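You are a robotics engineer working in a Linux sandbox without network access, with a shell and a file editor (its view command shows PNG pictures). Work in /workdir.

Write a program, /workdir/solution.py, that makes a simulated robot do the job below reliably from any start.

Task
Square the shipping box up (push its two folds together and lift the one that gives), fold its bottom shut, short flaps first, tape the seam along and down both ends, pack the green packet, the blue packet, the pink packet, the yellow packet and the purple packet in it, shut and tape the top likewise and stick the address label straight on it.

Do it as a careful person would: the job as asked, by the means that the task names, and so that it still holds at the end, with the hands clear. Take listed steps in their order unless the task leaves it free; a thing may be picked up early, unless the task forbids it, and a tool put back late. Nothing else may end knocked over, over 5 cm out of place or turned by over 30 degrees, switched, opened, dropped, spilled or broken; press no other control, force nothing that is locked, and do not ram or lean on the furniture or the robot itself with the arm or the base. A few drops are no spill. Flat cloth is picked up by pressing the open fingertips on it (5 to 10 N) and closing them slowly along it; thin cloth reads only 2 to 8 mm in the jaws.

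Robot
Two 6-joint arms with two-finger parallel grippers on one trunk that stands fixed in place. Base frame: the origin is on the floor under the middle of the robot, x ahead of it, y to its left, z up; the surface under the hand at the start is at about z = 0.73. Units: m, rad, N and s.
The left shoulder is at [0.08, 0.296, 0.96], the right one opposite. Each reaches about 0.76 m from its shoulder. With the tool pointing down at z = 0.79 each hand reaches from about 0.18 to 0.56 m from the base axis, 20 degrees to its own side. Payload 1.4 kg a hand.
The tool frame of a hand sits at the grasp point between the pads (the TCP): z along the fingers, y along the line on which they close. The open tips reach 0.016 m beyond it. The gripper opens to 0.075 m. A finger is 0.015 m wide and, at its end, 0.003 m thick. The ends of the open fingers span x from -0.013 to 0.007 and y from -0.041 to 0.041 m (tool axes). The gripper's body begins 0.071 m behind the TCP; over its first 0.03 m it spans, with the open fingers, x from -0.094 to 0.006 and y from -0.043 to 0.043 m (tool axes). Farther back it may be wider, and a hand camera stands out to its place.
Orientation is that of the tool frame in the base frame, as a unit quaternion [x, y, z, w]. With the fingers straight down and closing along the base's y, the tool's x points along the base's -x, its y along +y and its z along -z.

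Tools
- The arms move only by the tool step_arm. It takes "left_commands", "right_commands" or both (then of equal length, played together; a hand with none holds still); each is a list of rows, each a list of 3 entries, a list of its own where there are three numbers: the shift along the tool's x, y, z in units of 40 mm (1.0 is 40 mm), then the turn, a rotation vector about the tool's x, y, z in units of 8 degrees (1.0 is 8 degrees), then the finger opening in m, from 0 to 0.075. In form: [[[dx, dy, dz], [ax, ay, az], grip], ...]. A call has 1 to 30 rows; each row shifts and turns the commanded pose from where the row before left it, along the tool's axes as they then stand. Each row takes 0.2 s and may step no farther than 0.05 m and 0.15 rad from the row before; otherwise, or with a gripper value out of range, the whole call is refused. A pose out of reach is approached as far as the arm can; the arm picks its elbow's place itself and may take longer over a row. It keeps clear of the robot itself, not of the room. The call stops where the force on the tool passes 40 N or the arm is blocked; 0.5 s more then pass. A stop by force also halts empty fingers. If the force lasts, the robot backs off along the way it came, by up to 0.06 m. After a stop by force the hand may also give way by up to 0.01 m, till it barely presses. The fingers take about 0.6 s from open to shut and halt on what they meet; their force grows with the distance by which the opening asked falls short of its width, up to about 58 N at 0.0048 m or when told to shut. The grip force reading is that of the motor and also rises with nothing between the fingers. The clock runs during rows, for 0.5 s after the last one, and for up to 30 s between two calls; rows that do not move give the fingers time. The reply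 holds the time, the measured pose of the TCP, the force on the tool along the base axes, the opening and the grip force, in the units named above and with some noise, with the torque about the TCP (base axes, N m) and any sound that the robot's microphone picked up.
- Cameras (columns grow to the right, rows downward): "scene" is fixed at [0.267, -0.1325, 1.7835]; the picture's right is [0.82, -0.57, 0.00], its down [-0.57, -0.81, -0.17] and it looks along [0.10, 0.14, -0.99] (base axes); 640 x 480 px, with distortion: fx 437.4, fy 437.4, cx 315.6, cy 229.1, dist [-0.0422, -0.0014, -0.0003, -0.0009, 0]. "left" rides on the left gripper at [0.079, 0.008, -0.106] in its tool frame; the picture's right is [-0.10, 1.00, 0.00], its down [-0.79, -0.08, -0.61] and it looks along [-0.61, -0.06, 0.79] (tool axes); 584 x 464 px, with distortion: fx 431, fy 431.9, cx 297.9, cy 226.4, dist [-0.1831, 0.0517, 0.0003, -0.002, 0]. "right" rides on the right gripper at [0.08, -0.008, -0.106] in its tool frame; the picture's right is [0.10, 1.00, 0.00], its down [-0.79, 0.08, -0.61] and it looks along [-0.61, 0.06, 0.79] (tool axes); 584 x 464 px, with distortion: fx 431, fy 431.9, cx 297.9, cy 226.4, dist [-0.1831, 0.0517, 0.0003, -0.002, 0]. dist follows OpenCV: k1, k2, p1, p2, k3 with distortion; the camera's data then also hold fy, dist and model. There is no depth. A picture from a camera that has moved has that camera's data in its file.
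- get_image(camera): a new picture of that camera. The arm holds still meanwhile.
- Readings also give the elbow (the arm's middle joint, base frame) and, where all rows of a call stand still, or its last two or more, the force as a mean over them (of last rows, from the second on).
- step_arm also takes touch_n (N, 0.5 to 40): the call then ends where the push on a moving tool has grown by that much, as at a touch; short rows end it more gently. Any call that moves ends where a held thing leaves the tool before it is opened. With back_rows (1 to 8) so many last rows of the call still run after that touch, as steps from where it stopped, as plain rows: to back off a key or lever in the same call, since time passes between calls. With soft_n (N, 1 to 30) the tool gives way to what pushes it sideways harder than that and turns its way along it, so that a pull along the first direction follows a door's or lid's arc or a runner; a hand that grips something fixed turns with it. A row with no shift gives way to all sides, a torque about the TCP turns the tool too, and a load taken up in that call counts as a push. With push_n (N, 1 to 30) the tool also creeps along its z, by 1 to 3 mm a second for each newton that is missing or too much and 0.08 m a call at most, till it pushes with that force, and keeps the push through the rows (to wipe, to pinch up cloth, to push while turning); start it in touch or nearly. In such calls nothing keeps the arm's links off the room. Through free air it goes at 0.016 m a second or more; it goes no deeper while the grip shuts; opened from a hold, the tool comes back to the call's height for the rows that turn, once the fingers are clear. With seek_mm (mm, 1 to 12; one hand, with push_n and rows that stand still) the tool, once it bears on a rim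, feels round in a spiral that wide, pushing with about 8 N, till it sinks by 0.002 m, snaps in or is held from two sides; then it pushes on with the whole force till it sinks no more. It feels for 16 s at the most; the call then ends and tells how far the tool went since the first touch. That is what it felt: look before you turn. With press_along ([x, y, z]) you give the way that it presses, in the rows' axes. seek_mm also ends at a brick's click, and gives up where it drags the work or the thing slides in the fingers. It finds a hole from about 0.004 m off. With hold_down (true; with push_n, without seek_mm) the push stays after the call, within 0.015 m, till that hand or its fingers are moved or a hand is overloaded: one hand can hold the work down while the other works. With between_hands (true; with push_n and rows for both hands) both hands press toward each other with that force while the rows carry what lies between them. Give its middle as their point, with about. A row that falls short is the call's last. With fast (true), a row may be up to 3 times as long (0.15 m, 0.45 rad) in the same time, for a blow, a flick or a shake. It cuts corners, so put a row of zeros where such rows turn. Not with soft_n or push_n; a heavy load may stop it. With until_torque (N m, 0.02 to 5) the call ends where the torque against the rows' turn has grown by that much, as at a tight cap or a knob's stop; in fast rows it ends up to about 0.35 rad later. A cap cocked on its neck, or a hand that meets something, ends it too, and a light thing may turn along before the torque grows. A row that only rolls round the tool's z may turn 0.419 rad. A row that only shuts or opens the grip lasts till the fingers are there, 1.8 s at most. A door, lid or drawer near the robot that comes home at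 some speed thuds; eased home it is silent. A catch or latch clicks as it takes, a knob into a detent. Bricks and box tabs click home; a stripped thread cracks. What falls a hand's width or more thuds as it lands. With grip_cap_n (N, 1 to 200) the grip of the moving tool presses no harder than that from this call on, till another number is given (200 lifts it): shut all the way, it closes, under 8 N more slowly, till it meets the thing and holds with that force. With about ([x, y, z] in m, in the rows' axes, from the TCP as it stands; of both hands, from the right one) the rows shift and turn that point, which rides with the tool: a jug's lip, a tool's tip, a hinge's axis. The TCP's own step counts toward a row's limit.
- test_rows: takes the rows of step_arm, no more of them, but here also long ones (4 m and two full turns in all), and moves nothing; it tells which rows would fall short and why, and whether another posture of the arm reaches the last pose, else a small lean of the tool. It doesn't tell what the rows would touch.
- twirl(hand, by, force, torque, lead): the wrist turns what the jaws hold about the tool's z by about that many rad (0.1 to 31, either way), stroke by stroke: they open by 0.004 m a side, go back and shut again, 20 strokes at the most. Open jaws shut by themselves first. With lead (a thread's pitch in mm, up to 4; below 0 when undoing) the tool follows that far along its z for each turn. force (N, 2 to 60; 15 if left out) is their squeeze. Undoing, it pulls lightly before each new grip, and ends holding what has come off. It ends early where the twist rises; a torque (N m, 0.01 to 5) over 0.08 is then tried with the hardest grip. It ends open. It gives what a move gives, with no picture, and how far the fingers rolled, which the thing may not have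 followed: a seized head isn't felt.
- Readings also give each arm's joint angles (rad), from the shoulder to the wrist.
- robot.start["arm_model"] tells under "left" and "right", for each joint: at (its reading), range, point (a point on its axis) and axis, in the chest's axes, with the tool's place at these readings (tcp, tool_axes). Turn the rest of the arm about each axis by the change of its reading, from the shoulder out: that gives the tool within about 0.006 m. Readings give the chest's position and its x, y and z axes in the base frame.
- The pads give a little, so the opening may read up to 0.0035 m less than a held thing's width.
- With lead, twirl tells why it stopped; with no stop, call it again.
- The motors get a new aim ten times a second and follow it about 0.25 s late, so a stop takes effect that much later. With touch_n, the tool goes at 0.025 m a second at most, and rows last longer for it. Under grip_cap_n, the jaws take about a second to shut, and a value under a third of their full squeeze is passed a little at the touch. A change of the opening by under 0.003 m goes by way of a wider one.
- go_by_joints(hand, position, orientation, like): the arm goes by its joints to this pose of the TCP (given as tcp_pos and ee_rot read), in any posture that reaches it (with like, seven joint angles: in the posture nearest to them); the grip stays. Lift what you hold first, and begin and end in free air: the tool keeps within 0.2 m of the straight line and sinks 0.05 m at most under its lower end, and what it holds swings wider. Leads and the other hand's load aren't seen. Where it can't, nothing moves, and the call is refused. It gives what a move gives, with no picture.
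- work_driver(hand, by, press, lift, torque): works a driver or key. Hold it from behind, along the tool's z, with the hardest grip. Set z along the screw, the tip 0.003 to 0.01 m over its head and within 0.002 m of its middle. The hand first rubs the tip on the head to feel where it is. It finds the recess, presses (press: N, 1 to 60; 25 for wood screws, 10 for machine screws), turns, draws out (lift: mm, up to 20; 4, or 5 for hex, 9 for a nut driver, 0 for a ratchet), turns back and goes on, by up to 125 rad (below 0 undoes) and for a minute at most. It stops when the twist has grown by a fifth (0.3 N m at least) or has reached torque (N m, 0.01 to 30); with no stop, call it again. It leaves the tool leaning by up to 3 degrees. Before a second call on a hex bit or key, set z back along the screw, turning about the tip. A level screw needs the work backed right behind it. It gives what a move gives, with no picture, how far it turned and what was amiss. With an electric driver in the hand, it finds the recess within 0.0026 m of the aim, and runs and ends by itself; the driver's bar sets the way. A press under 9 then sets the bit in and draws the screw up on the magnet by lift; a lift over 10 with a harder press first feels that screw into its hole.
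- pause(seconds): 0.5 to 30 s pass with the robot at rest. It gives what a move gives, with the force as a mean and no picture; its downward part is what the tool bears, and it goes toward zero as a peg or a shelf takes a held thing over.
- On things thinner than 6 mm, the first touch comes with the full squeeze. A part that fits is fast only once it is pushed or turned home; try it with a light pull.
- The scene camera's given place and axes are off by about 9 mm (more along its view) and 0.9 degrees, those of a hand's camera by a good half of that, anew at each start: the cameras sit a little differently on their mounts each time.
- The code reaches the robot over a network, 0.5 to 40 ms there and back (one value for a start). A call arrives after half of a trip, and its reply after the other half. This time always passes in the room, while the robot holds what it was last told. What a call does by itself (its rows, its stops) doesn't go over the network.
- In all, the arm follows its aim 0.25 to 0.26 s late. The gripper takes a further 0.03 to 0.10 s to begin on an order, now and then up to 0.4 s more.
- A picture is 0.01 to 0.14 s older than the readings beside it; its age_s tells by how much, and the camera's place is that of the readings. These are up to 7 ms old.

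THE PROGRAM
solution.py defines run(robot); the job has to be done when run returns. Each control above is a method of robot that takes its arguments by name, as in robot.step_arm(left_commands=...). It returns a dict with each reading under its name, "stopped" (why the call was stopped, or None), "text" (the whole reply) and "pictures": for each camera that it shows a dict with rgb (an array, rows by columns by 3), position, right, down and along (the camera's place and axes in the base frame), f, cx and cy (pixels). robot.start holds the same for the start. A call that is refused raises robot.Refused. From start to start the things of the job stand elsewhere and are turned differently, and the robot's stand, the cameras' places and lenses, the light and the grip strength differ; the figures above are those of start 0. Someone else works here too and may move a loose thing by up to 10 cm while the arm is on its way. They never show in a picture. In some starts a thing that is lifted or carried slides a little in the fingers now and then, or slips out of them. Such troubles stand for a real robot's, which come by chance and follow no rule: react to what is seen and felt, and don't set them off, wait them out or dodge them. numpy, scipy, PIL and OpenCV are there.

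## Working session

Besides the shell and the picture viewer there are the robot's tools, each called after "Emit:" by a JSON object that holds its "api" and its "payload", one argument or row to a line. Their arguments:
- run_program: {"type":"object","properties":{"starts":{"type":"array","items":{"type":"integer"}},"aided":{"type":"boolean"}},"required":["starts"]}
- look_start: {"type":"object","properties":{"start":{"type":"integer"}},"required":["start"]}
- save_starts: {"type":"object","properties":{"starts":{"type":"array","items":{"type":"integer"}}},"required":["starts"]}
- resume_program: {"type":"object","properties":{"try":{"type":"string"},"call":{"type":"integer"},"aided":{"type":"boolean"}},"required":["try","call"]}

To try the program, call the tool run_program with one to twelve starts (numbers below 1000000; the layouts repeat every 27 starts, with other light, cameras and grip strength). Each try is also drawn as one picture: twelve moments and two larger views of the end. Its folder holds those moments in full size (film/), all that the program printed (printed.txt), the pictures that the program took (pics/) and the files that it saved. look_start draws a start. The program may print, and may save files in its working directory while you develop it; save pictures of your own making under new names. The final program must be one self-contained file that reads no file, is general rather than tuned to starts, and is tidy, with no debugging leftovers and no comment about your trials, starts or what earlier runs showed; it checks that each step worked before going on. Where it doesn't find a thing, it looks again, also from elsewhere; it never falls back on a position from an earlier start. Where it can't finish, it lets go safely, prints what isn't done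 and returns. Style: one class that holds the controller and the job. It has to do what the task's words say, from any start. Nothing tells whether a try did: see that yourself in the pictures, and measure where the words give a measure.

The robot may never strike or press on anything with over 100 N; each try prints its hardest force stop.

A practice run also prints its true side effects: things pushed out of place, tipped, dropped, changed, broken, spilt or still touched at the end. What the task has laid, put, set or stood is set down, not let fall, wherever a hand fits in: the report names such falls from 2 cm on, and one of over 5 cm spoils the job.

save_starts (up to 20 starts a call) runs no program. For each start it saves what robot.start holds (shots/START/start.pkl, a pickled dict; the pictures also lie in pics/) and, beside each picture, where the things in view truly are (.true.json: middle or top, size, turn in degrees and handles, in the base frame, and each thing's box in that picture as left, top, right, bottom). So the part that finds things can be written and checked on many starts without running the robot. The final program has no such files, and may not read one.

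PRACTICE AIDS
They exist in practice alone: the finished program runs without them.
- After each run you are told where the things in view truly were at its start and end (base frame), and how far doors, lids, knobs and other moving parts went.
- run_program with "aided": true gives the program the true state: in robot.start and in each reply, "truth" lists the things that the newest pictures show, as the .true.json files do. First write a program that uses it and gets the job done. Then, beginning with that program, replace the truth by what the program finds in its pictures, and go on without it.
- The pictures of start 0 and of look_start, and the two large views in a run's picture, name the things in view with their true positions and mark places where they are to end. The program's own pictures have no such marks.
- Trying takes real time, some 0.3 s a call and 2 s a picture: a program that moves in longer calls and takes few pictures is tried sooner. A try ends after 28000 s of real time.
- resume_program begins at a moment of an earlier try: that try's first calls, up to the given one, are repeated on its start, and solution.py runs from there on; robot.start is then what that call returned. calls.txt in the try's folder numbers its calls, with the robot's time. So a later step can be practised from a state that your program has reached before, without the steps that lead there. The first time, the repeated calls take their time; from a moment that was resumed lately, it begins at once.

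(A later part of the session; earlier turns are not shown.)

```bash
cd /workdir; wc -l src/*; cat src/70_pack*
```

```text
   191 src/00_head.py
   115 src/10_arm.py
   150 src/20_move.py
   235 src/25_room.py
   192 src/30_calib.py
   144 src/35_see.py
    61 src/40_box.py
   158 src/42_find.py
   126 src/45_square.py
   136 src/50_turn.py
   115 src/55_flaps.py
   144 src/60_gun.py
   147 src/65_tape.py
   183 src/70_pack.py
    83 src/75_label.py
    61 src/80_job.py
  2241 total

    # ---------------------------------------------------------------- packing

    def plan_pick(self, name, hand, pose, tries=100):
        """The best grasp across a packet's width, as upright as may be."""
        (centre, rot), (_, width, height) = pose, PACKETS[name]

        def route(spin, lean, off, side):
            tool = rot @ about(Z, spin + off) @ leaning(lean, side)
            point = centre + Z * (height / 2 - BITE) + tool[:, 2] * [0.008, 0.008, 0]
            return [touch(point + Z * up, tool, width + 0.022) for up in (0.045, 0.0)]

        scenes = [self.blocks(but=[name])] * 2
        return max((self.choose(hand, partial(route, spin), [-35, -18, -12], [52, 18, 12], scenes, first=[0, 0, 0],
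                                tries=tries, cost=np.array([0.003, 0.005, 0.01])) for spin in (0, 180)),
                   key=lambda choice: choice.score)

    def plan_place(self, name, hand, held=0.0):
        """A way down into the box for a packet that was grasped with the fingers leaning by so much, and on to any shove.

        It leads till the packet's lowest corner is on its slot, or as little above it as may be, and then lets it swivel flat.
        """
        (middle, frame), size, (*slot, turned) = self.seam(), np.array(PACKETS[name]), SLOTS[name]
        tips, scenes = np.array([0.008 * np.sin(np.radians(held)), 0, size[2] / 2 - BITE]), [self.blocks()] * 20
        corners = (CORNERS * size / 2 - tips) @ leaning(held, 0) + Z * 0.015

        def judge(spin, floor, lean, side, yaw, across, hover, first_lean, first_side, last_side, *entry):
            lying, unturned = frame @ about(Z, spin + turned + yaw), frame @ about(Z, spin)
            tool, first, last = (rot @ about(X, s) @ leaning(a, 0) for rot, a, s in (
                (lying, lean, side), (lying, first_lean, first_side), (unturned, lean, last_side)))
            corner = np.sign([held - lean, -side, -1]) * size / 2
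            foot = self.inside(*np.add(slot, [0, across, hover + size[2] / 2])) + lying @ corner
            down, flat = (foot + lying @ about(X, side) @ about(Y, tilt) @ (tips - corner) for tilt in (held - lean, 0))
            shift = frame[:, 0] * ((flat - down) @ frame[:, 0]) * 0.6  # keeps the hand in the middle between the short flaps
            over, twist = middle + frame @ [*entry, FLAP + 0.06], turn_of(first.T @ tool)
            way_in = [touch(over + (down + shift - over) * share, first @ turn(twist * min(1.0, 1.5 * share)), size[1] + 0.008)
                      for share in (0, 0.25, 0.5, 0.78, 1)]
            points = np.array([way.place + corners @ way.rot.T - middle for way in way_in]) @ frame
            gaps = np.maximum(([LENGTH / 2, WIDTH / 2] - np.abs(points[..., :2])).min(-1), points[..., 2] - FLAP)
            room = (gaps.min(1) / [BERTH, BERTH, 0.01, 0.005, 0.002]).min()
            swivel = [touch(point, tool, size[1] + 0.008) for point in (flat + shift, flat)]
            shove = [touch(self.inside(0, *step[:2]), last, step[2]) for step in SHOVES.get(name, ())]
            score, route, path = self.rate(hand, way_in + swivel + shove, scenes, None, np.inf if room < floor else floor)
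            return min(score, room), route, path

        most, index = np.array([48, 28, 8, 0.008, 0.014, 48, 40, 12, 0.06, 0.04]), np.arange(10)
        cost = np.array([0.002, 0.003, 0.005, 10, 5, 0.0005, 0.0005, 0.004, 0.3, 0.3])
        return max((self.best_of(partial(judge, spin), -most * (index != 4), most, 0 * most, 800, cost=cost)
                    for spin in (0, 180)), key=lambda choice: choice.score)

    def drag(self, name, worth):
        """Press on a thing, on its roll if it is the gun, and draw it to where its pose is worth most.

        A packet that stands on its side or its end is pushed over instead.
        """
        (centre, rot), scene = self.things[name], self.blocks(but=[name])
        (middle, _, half), standing = SOLIDS[name][name == "gun"], rot[2, 2] < 0.5
        outline = self.edge_points(placed(SOLIDS[name], centre, rot), 0.02)[0] * [1, 1, 0] + Z * (TABLE + 0.02)

        def free(shift):
            gaps = [self.gaps(outline + shift * share, scene).min() for share in np.linspace(0, 1, 7)]
            return min(gaps) > min(0.012, gaps[0] - 0.001) and centre[0] + shift[0] > self.edge + 0.05

        def route(shift, u, v, spin, yaw, lean, last_lean):
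            if standing:
                point, press, draw = centre + Z * (centre[2] - TABLE - 0.009) - unit(shift) * (half[2] + 0.015), 0 * Z, 0 * Z
            else:
                point, press = centre + rot @ (middle + [u, v, half[2]]) - unit(shift) * 0.007, -Z * (9.0 if name == "gun" else 3.5)
                draw = press + unit(shift) * 5 * (name == "gun")
            if max(lean, last_lean) > 42:  # a finger that lies low on its corner doesn't grip
                spin = 90 * round(spin / 90)
            return [touch(point + shift * share + Z * up, about(Z, yaw) @ about(Y, 180 - lean - (last_lean - lean) * share) @ about(Z, spin),
                          0.0, push) for share, up, push in ((0, 0.025, 0 * Z), (0, 0.003, 0 * Z), (0, 0.001, press), (0.5, 0.001, draw),
                                                             (1, 0.001, draw), (1, 0.001, 0 * Z), (1, 0.025, 0 * Z))]

        shifts = [rot[:, 2] * length for length in (0.055, -0.055)] if standing else [
            about(Z, yaw) @ X * length for length in (0.04, 0.08, 0.12, 0.17) for yaw in range(0, 360, 20)]
        shifts = [shift for shift in shifts if (standing or shift[0] < 0.05) and free(shift)]
        worths = [min(worth((centre + shift, rot)), 1.0) - np.linalg.norm(shift) for shift in shifts]
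        plans = []
        for k in np.argsort(worths)[::-1][:12]:
            for hand in self.free_hands():
                ahead, (u, v, _) = heading(centre - ARM_ROOT * [1, SIDE[hand], 1]), np.multiply(half, [0.45, 0.2, 0])
                plan = self.choose(hand, partial(route, shifts[k]), [-u, -v, -180, ahead - 60, 0, 0], [u, v, 180, ahead + 60, 65, 65],
                                   tries=250, first=[0, 0, 0, ahead, 20, 20], cost=np.array([4, 8, 0, 0, 0.003, 0.003]))
                plans.append((min(plan.score, 0.6), worths[k], hand, plan, shifts[k]))
            if max(plan[0] for plan in plans) >= 0.6:
                break
        score, _, hand, plan, shift = max(plans, key=lambda plan: plan[:2], default=(0,) * 5)
        self.check(score > 0.25, "the %s is out of reach" % NAMES[name])
        self.approach(name, **{hand: plan})
        self.things[name] = (centre + shift, rot)
        self.move(0.025, **{hand: plan.route[1:3]})
        self.move(0.06, **{hand: plan.route[3:]})
        self.take_stock(name)

    def grasp(self, name, hand, pick):
        """Grasp a packet and lift it."""
        self.approach(name, **{hand: pick})
        self.move(0.06, **{hand: pick.route[1]})
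        self.fingers(3, dict(grip_cap_n=22), **{hand: 0.0})
        self.check(abs(self.state[hand + "_finger_gap"] - PACKETS[name][1]) < 0.008, "the fingers have missed the " + NAMES[name])
        (centre, rot), (tcp, tool) = self.things[name], self.pose(hand)
        corners = np.array([(u, v, w) for u in (-1, 0, 1) for v in (-1, 1) for w in (-1, 1)]) * PACKETS[name] / 2 @ rot.T + centre
        self.holding[hand], self.way_back = name, pick.route + pick.route[-1:] * 2
        self.cargo[hand] = np.c_[(corners - tcp) @ tool, np.zeros((len(corners), 2))]
        self.move(0.08, **{hand: pick.route[0]._replace(opening=0.0)})

    def set_down(self, hand, route):
        """Set a packet down along a route, holding it loosely on the last two stretches, and open the fingers."""
        self.travel(hand, self.posture(hand, *route[0][:2]))
        way_in = [way._replace(opening=0.0) for way in route]
        self.move(0.12, **{hand: way_in[:-3]})
        self.check(self.state[hand + "_finger_gap"] > 0.015, "a packet has slipped out of the fingers")
        self.move(0.04, **{hand: way_in[-3]})
        self.move(0.04, 1, dict(grip_cap_n=2), **{hand: way_in[-3:]})
        self.let_go(hand)
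        self.move(0.1, 2, dict(grip_cap_n=200), **{hand: route[-1]})

    def in_box(self, name):
        return np.all(np.abs((self.things[name][0] - self.box.centre) @ self.box.rot)[:2] < (LENGTH / 2, WIDTH / 2))

    def pack_room(self):
        """How well the box stands for packing: across the robot's front, where both hands reach down into it."""
        off = np.abs([self.box.centre[0] - 0.355, self.box.centre[1] - 0.09, heading(self.seam()[1][:, 0]) - 79]) / [0.03, 0.06, 8]
        return 1.5 - 0.5 * off.max()

    def slot(self, name):
        """The pose that a packet is to have in the box."""
        along, across, height, turned = SLOTS[name]
        across = np.sign(across) * ((WIDTH - PACKETS[name][1]) / 2 - 0.002) if name in SHOVES else across
        return self.inside(along, across, height + PACKETS[name][2] / 2), self.seam()[1] @ about(Z, turned)

    def choose_pick(self, name):
        """The hand that best takes a packet into the box, and its grasp. One that is out of reach is first drawn nearer."""
        places = {hand: self.plan_place(name, hand).score for hand in HANDS}
        hands = [hand for hand in HANDS if places[hand] > np.clip(max(places.values()) - 0.05, 0.05, 0.35)]
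        self.check(hands, "there is no way into the box for the " + NAMES[name])
        for drags in range(6):
            if self.things[name][1][2, 2] < 0.5:
                self.drag(name, lambda pose: -np.linalg.norm(pose[0][:2] - [0.4, 0]))
                continue
            picks = {hand: self.plan_pick(name, hand, self.things[name]) for hand in hands}
            hand = max(hands, key=lambda hand: min(picks[hand].score, places[hand] + 0.2))
            if picks[hand].score > 0.5 or drags >= 4 or self.in_box(name):
                return hand, picks[hand]
            self.drag(name, lambda pose: max(self.plan_pick(name, hand, pose, tries=24).score for hand in hands))
        raise Setback("the %s doesn't lie flat" % NAMES[name])

    def fetch(self, name, hand, pick):
        """Carry a packet into its slot."""
        route = self.plan_place(name, hand, pick.values[0]).route
        way_in, shove = route[:7], route[7:]
        self.park(OTHER[hand])
        self.grasp(name, hand, pick)
        self.set_down(hand, way_in)
        self.things[name] = self.slot(name)
        if shove:
            self.move(0.08, 2, **{hand: [way_in[3], shove[0]]})
            self.move(0.05, 2, **{hand: shove[1:-1]})
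        self.move(0.14, **{hand: (shove[-1:] or way_in[3:4]) + way_in[2::-1]})
        self.park(hand)

    def pack(self, name):
        """See a packet into the box. The flaps may hide it there; then it counts as packed if it isn't anywhere else."""
        self.take_stock()
        if not self.packed and not self.in_box(name):
            self.bring_box([0.32, 0.05, 68], [0.4, 0.2, 90], (0.35, 0.09, 80), self.pack_room, self.plan_short)
        if name in self.lost:
            with suppress(*[Setback] * int(self.in_box(name))):
                self.take_stock(name)
        if not self.in_box(name):
            self.fetch(name, *self.choose_pick(name))
        elif np.linalg.norm(self.things[name][0] - self.slot(name)[0]) > 0.02 and name not in self.lost and self.things[name][1][2, 2] > 0.5:
            hand, pick = self.choose_pick(name)
            if pick.score > 0.2:
                self.fetch(name, hand, pick)
        self.lost.add(name)
        self.follow(name, [self.look("scene")], 0.0)
        self.lost.discard(name)
        self.check(self.in_box(name), "the %s isn't in the box" % NAMES[name])
        centre, rot = self.things.pop(name)
        self.packed[name] = (self.box.rot.T @ (centre - self.box.centre), self.box.rot.T @ rot)
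```

```bash
cd /workdir; cat src/25_room* src/80_job*
```

```text
    # ---------------------------------------------------------------- clearance

    @staticmethod
    @lru_cache(maxsize=None)
    def hand_shape(opening):
        """Balls on a gripper and its camera, in the tool frame: x, y, z, radius and the room that each wants at work."""
        points = []
        for z in (0.015, 0.005, -0.005, -0.02, -0.04, -0.055):
            back = np.interp(-z, [-0.015, 0, 0.02, 0.04, 0.055], [0.006, 0.019, 0.038, 0.06, 0.092])
            thick = np.interp(-z, [-0.015, 0, 0.02, 0.04, 0.055], [0.002, 0.005, 0.012, 0.022, 0.028])
            points += [(x, s * (opening / 2 + y), z) for x in np.linspace(0.005, -back, 2 + int(back / 0.025))
                       for s in (1, -1) for y in (0, thick)]
        wide = max(0.047, opening / 2 + 0.028)
        points += [(x, y, z) for x in np.linspace(0.006, -0.094, 5) for y in np.linspace(-wide, wide, 5) for z in (-0.064, -0.09)]
        points += [(x, y, z) for x in (0.06, 0.08, 0.1) for y in (-0.025, 0, 0.025) for z in (-0.1, -0.122, -0.145)]
        balls = [(*point, 0.0) for point in points] + [(x, 0, -0.125, 0.01) for x in (0.0, 0.02, 0.04)]
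        balls = np.array(balls + [(-0.045, 0, z, 0.032) for z in (-0.11, -0.13, -0.15, -0.17, -0.2)])
        return np.c_[balls, np.minimum(BERTH, 0.17 * (0.008 - balls[:, 2]))]

    def body(self, hand, q, opening=None, laden=True):
        """The balls of an arm, its gripper and its cargo in the base frame."""
        tcp, rot, points, spins = self.forward(hand, q + self.offset[hand])
        balls = np.vstack([self.hand_shape(round(self.grip[hand] if opening is None else opening, 3))] + [self.cargo[hand]] * laden)
        balls[:, :3] = tcp + balls[:, :3] @ rot.T
        shares, fore = np.linspace(0, 1, 7)[:, None], points[3] - points[2]
        knee = points[2] + 0.057 * fore - 0.231 * cross(spins[2], fore)
        links = np.vstack([points[1] + (points[2] - points[1]) * shares[3:], knee + (points[3] - knee) * shares, points[4],
                           (3 * points[2] - knee) / 2, (points[2] + knee) / 2 + spins[2] * [[0.025], [-0.025]],
                           (points[2] + 2 * knee + points[3]) / 4 + spins[2] * [[0.028], [-0.028]]])
        motor = points[[4, 4, 3]] + SIDE[hand] * spins[4] * [[0.035], [0.07], [0.045]]
        return np.vstack([balls, np.c_[links, np.full((len(links), 2), [0.04, BERTH])], np.c_[motor, np.full((3, 2), [0.033, BERTH])]])

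    def as_aimed(self, hand, way, opening):
        """The balls of an arm at a waypoint as the robot reckons them: by the aims of its motors."""
        q = self.inverse(hand, *way[:2])
        jac, load = self.wrench_map(hand, q)
        return self.body(hand, q + jac @ (way.push + load) / STIFFNESS - self.offset[hand], opening, False)

    def solids(self, box=None, but=()):
        """Everything solid; the box may be given in another state."""
        box, but = box or self.box, [*but, *self.holding.values()]
        found = self.fixed + [block for name, pose in self.things.items() if name not in but for block in placed(SOLIDS[name], *pose)]
        if "box" not in but and box:
            found += self.panels(box) + [block for name, (centre, rot) in self.packed.items() if name not in but
                                         for block in placed(SOLIDS[name], box.centre + box.rot @ centre, box.rot @ rot)]
        return found

    def blocks(self, box=None, but=()):
        return stack(self.solids(box, but))

    @staticmethod
    def gaps(points, blocks):
        """Signed distance of each point from the nearest block."""
        centres, rots, halves = blocks
        normals = rots.transpose(2, 0, 1)
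        beyond = np.abs(normals @ points.T - (normals * centres).sum(2, keepdims=True)) - halves.T[..., None]
        return (np.sqrt((np.maximum(beyond, 0) ** 2).sum(0)) + np.minimum(beyond.max(0), 0)).min(0)

    def room(self, balls, blocks, other=None, at_work=True):
        """The least share of its wanted room that any ball has from blocks, and from the other arm's balls."""
        want = balls[:, 4] if at_work else np.full(len(balls), BERTH)
        share = ((self.gaps(balls[:, :3], blocks) - balls[:, 3])[want > 0] / want[want > 0]).min()
        apart = np.inf if other is None else ((cdist(balls[:, :3], other[:, :3]) - other[:, 3]).min(1) - balls[:, 3]).min()
        return np.array([share, apart / (2 * BERTH)])

    def rate(self, hand, route, scenes, others=None, floor=-np.inf):
        """How much room a route leaves, to things and to the joints' ends; the route and its joint readings."""
        path = self.inverse(hand, np.array([way.place for way in route]), np.array([way.rot for way in route]))
        score = min(1.5, self.slack(path) / 0.12)
        for k in np.argsort(self.roominess[:len(route)]):
            if score <= floor:
                break
            self.roominess[k] = self.room(self.body(hand, path[k], route[k].opening), scenes[k], others and others[k]).min()
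            score = min(score, self.roominess[k])
        return score, route, path

    def clearance(self, blocks, but):
        """The share of their wanted room that blocks on the table have from the things around them."""
        return self.gaps(self.edge_points(blocks, 0.025)[0], stack(self.solids(but=but)[1:])).min() / BERTH

    def box_room(self, states, but=()):
        """The share of its wanted room that the box has in the last of some states; on the way it may keep the room it has."""
        shares = [min(self.clearance(self.panels(box), ["box", *but]), (box.centre[0] - self.edge - 0.05) / BERTH) for box in states]
        return min(shares[-1], min(shares) + max(0.5, 1.1 - shares[0]))

    def best_of(self, judge, low, high, first=None, tries=300, enough=1.0, cost=0.0):
        """Search between low and high for the values that a judge rates highest. It may give up on values below a floor.

        Each value may have a cost per unit by which it differs from the first guess.
        """
        low, high = np.array(low, float), np.array(high, float)
        first = (low + high) / 2 if first is None else np.clip(first, low, high)
        best = []
        for i in range(tries):
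            if i == 0:
                guess = first
            elif i < tries / 4:
                guess = self.random.uniform(low, high)
            else:
                parent = best[self.random.integers(len(best) if i < 0.75 * tries else 1)].values
                guess = np.clip(parent + (high - low) * self.random.normal(0, 0.15 - 0.13 * i / tries, len(low)), low, high)
            price = np.sum(cost * np.abs(guess - first))
            floor = best[4].score + price if i > 4 else -np.inf
            if floor < enough:
                score, route, path = judge(floor, *guess)
                best = sorted(best + [Choice(min(score, enough) - price, route, path, guess)], key=lambda choice: -choice.score)[:5]
            if best[0].score >= enough:
                break
        return best[0]

    def choose(self, hand, make, low, high, scenes=None, others=None, **search):
        """The roomiest route that make() builds from values between low and high."""
        scenes = scenes or [self.blocks()] * 20
        return self.best_of(lambda floor, *values: self.rate(hand, make(*values), scenes, others, floor), low, high, **search)

    def find_spot(self, room, plan, low, high, first):
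        """Values for a place of the box that has room and suits the arms: the score, the values and the routes that plan() finds."""
        best, cost = (-np.inf, None, None), 0.5 / np.subtract(high, low)
        for count in range(10):
            wish = first + (self.random.uniform(low, high) - first) * min(1.0, count / 4)
            values = self.best_of(lambda floor, *values: (room(*values), None, None), low, high, wish, 80, cost=cost).values
            if room(*values) > best[0]:
                choices = plan(*values)
                score = min(room(*values), *(choice.score for choice in choices.values()))
                best = max(best, (score, values, choices), key=lambda found: found[0])
            if best[0] > 0.85 - 0.03 * count:
                break
        return best

    @contextmanager
    def supposing(self, box, with_gun=False):
        """For planning: take the box to be in some state, and the gun to be in the left hand."""
        kept = self.box, self.gun_hold, dict(self.holding), dict(self.load), dict(self.cargo)
        self.box = box
        if with_gun and not self.holding["left"]:
            self.hold_gun(*self.gun_grasp(BACKWARD_LEAN, True))
        try:
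            yield
        finally:
            self.box, self.gun_hold, self.holding, self.load, self.cargo = kept

    def find_way(self, hand, goal, openings, apart):
        """Joint readings that lead to a goal round whatever is in the way, keeping so much room from the other arm."""
        scene, other = self.blocks(), self.body(OTHER[hand], self.goal[OTHER[hand]])
        reach = np.array([1.0, 1.0, 0.9, 0.6, 0.5, 0.3])

        def room(q):
            return np.min([self.room(self.body(hand, q, gap), scene, other, False) for gap in openings], 0) / [1.5, apart]

        def nearby(q, spread):
            return np.clip(q + self.random.normal(0, spread, 6) / reach, self.low + 0.1, self.high - 0.1)

        def back_out(q):
            branch = [q]
            while room(branch[-1]).min() < 1 and len(branch) < 12:
                branch.append(max([branch[-1]] + [nearby(branch[-1], 0.012) for _ in range(25)], key=lambda q: np.minimum(room(q), 1.1).sum()))
            return branch

        trees = [[back_out(q)] for q in (self.goal[hand], goal)]
        marks = np.array(trees[0][0] + trees[1][0])
        tight, wanted = np.array([room(q) for q in marks]) - 0.1, 1.0

        def free(a, b):
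            count = int(np.linalg.norm((b - a) * reach) / 0.03) + 1
            for share in self.random.permutation(count) + 1:
                q = a + (b - a) * share / count
                if (room(q) < np.minimum(wanted, (tight + 3.3 * np.linalg.norm((marks - q) * reach, axis=1)[:, None]).min(0))).any():
                    return False
            return True

        def length(path):
            return np.linalg.norm(np.diff(path, axis=0) * reach, axis=1).sum()

        path = trees[0][0] + trees[1][0][::-1] if free(trees[0][0][-1], trees[1][0][-1]) else None
        for i in range(3000):
            if path:
                break
            grown, far, wanted = trees[i % 2], trees[1 - i % 2], np.interp(i, [400, 2400], [1.0, 0.6])
            centre = grown[self.random.integers(len(grown))][-1] if i % 3 else (grown[0][-1] + far[0][-1]) / 2
            q = nearby(centre, self.random.uniform(0.03, 0.4))
            branch = min(grown, key=lambda branch: length([branch[-1], q]))
            if free(branch[-1], q):
                grown.append(branch + [q])
                meet = min(far, key=lambda branch: length([branch[-1], q]))
                if free(q, meet[-1]):
                    path = (grown[-1] + meet[::-1])[::1 if i % 2 == 0 else -1]
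        if not path:
            raise Setback("no free way for the %s arm" % hand)
        for i in range(30 + 5 * len(path)):
            if len(path) == 2:
                break
            k = self.random.integers(1, len(path) - 1)
            between = path[k - 1] + (path[k + 1] - path[k - 1]) * self.random.uniform()
            moved = path[k] + (between - path[k]) * self.random.uniform(0.1, 0.7) * (self.random.uniform(size=6) < 0.6)
            if free(path[k - 1], path[k + 1]):
                del path[k]
            elif length([path[k - 1], moved, path[k + 1]]) < length(path[k - 1:k + 2]) and free(path[k - 1], moved) \
                    and free(moved, path[k + 1]):
                path[k] = moved
        return path[1:]

    def travel(self, hand, goal, opening=None, speed=0.2):
        """Go to joint readings through free air. If the robot finds the way too near its other arm, take a wider one."""
        opening = self.grip[hand] if opening is None else opening
        if np.abs(goal - self.goal[hand]).max() < 1e-3 and opening == self.grip[hand]:
            return
        for apart in (1.8, 2.2, 2.8, 3.4):
            self.resync()
            path = self.find_way(hand, goal, {self.grip[hand], opening}, apart)
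            self.grip[hand] = opening
            with suppress(Halted):
                return self.swing(speed, **{hand: path})
        raise Setback("the %s arm can't get there" % hand)

    def approach(self, name, **choices):
        """Bring one hand or both to the starts of their routes, see that the thing they go for is still there, and aim anew."""
        self.check(min(choice.score for choice in choices.values()) > 0, "there is no room to get at the " + NAMES[name])
        hand, choice = next(iter(choices.items()))
        other, path = self.body(OTHER[hand], self.goal[OTHER[hand]]), choice.path[:1 if len(choices) > 1 else None]
        if min(self.room(self.body(hand, q), stack(FIXED), other)[1] for q in path) < 2.5:
            self.park(OTHER[hand])
        for hand, choice in choices.items():
            self.travel(hand, choice.path[0], choice.route[0].opening)
        before = self.pose_of(name)
        self.confirm(name, hand)
        centre, change = self.pose_of(name)[0], self.pose_of(name)[1] @ before[1].T
        for choice in choices.values():
            choice.route[:] = [way._replace(place=centre + change @ (way.place - before[0]), rot=change @ way.rot) for way in choice.route]

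    @staticmethod
    def check(condition, trouble):
        if not condition:
            raise Setback(trouble)


    # ---------------------------------------------------------------- the job

    def recover(self, keep_hold=False):
        """Take the strain off the arms, draw them back and clear them. The right hand may keep its hold on the flaps."""
        if not keep_hold or self.hold_down and np.linalg.norm(self.pose("right")[0] - self.hold_down.place) > 0.03:
            self.hold_down = None
        with suppress(Setback):
            self.send({hand: [(self.joints(hand), 0.0 if self.holding[hand] else np.clip(self.state[hand + "_finger_gap"] + 0.008, 0.02, OPEN),
                               np.zeros(6))] * 5 for hand in self.free_hands()}, grip_cap_n=200)
        for hand, name in self.holding.items():
            if name in self.things and self.state[hand + "_finger_gap"] < 0.01:
                self.things[name] = np.r_[self.tips(hand)[:2], HEIGHTS[name]], self.things[name][1]
                self.lost.add(name)
                self.let_go(hand)
        for hand in self.free_hands():
            if np.abs(self.goal[hand] - PARK).max() > 0.1:
                with suppress(Setback):
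                    self.back_off(hand)
        if self.springy and not self.hold_down:
            self.box, self.springy = self.with_flaps(LONG, SPRUNG), False
        self.clear_hands()

    def clear_hands(self):
        """Put down what the hands hold, and park them."""
        for hand in sorted(HANDS, key=lambda hand: self.holding[hand] is not None):
            if self.holding[hand] == "gun":
                self.lay_gun(*self.things["gun"])
            elif self.holding[hand] in PACKETS:
                self.set_down(hand, self.way_back)
            self.park(hand)

    def attempt(self, title, step):
        """Carry out a step; after a setback, recover and try it again. Returns whether it worked."""
        for count in range(TRIES):
            try:
                if count:
                    self.recover(keep_hold=count != 4)
                step()
                return True
            except Exception as trouble:
                print("%s: %s" % (title, trouble))
        with suppress(Exception):
            self.recover()
        return False

    def work(self):
        steps = [("finding the things", self.get_bearings), ("squaring the box", self.stand_on_top),
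                 ("sealing the bottom", self.seal), ("laying the tape gun down", self.clear_hands), ("turning the box over", self.turn_over),
                 *(("packing the " + NAMES[name], partial(self.pack, name)) for name in PACKETS),
                 ("sealing the top", self.seal), ("laying the tape gun down", self.clear_hands), ("sticking the label", self.label_box)]
        while steps and self.attempt(*steps[0]):
            del steps[0]
        if self.gun_home and not self.attempt("putting the gun back", self.return_gun):
            steps.append(("putting the gun back", None))
        self.attempt("clearing the hands", self.park)
        print("Not done: " + ", ".join(title for title, _ in steps) if steps else "The box is packed, taped and labelled.")


def run(robot):
    BoxPacker(robot).work()
```

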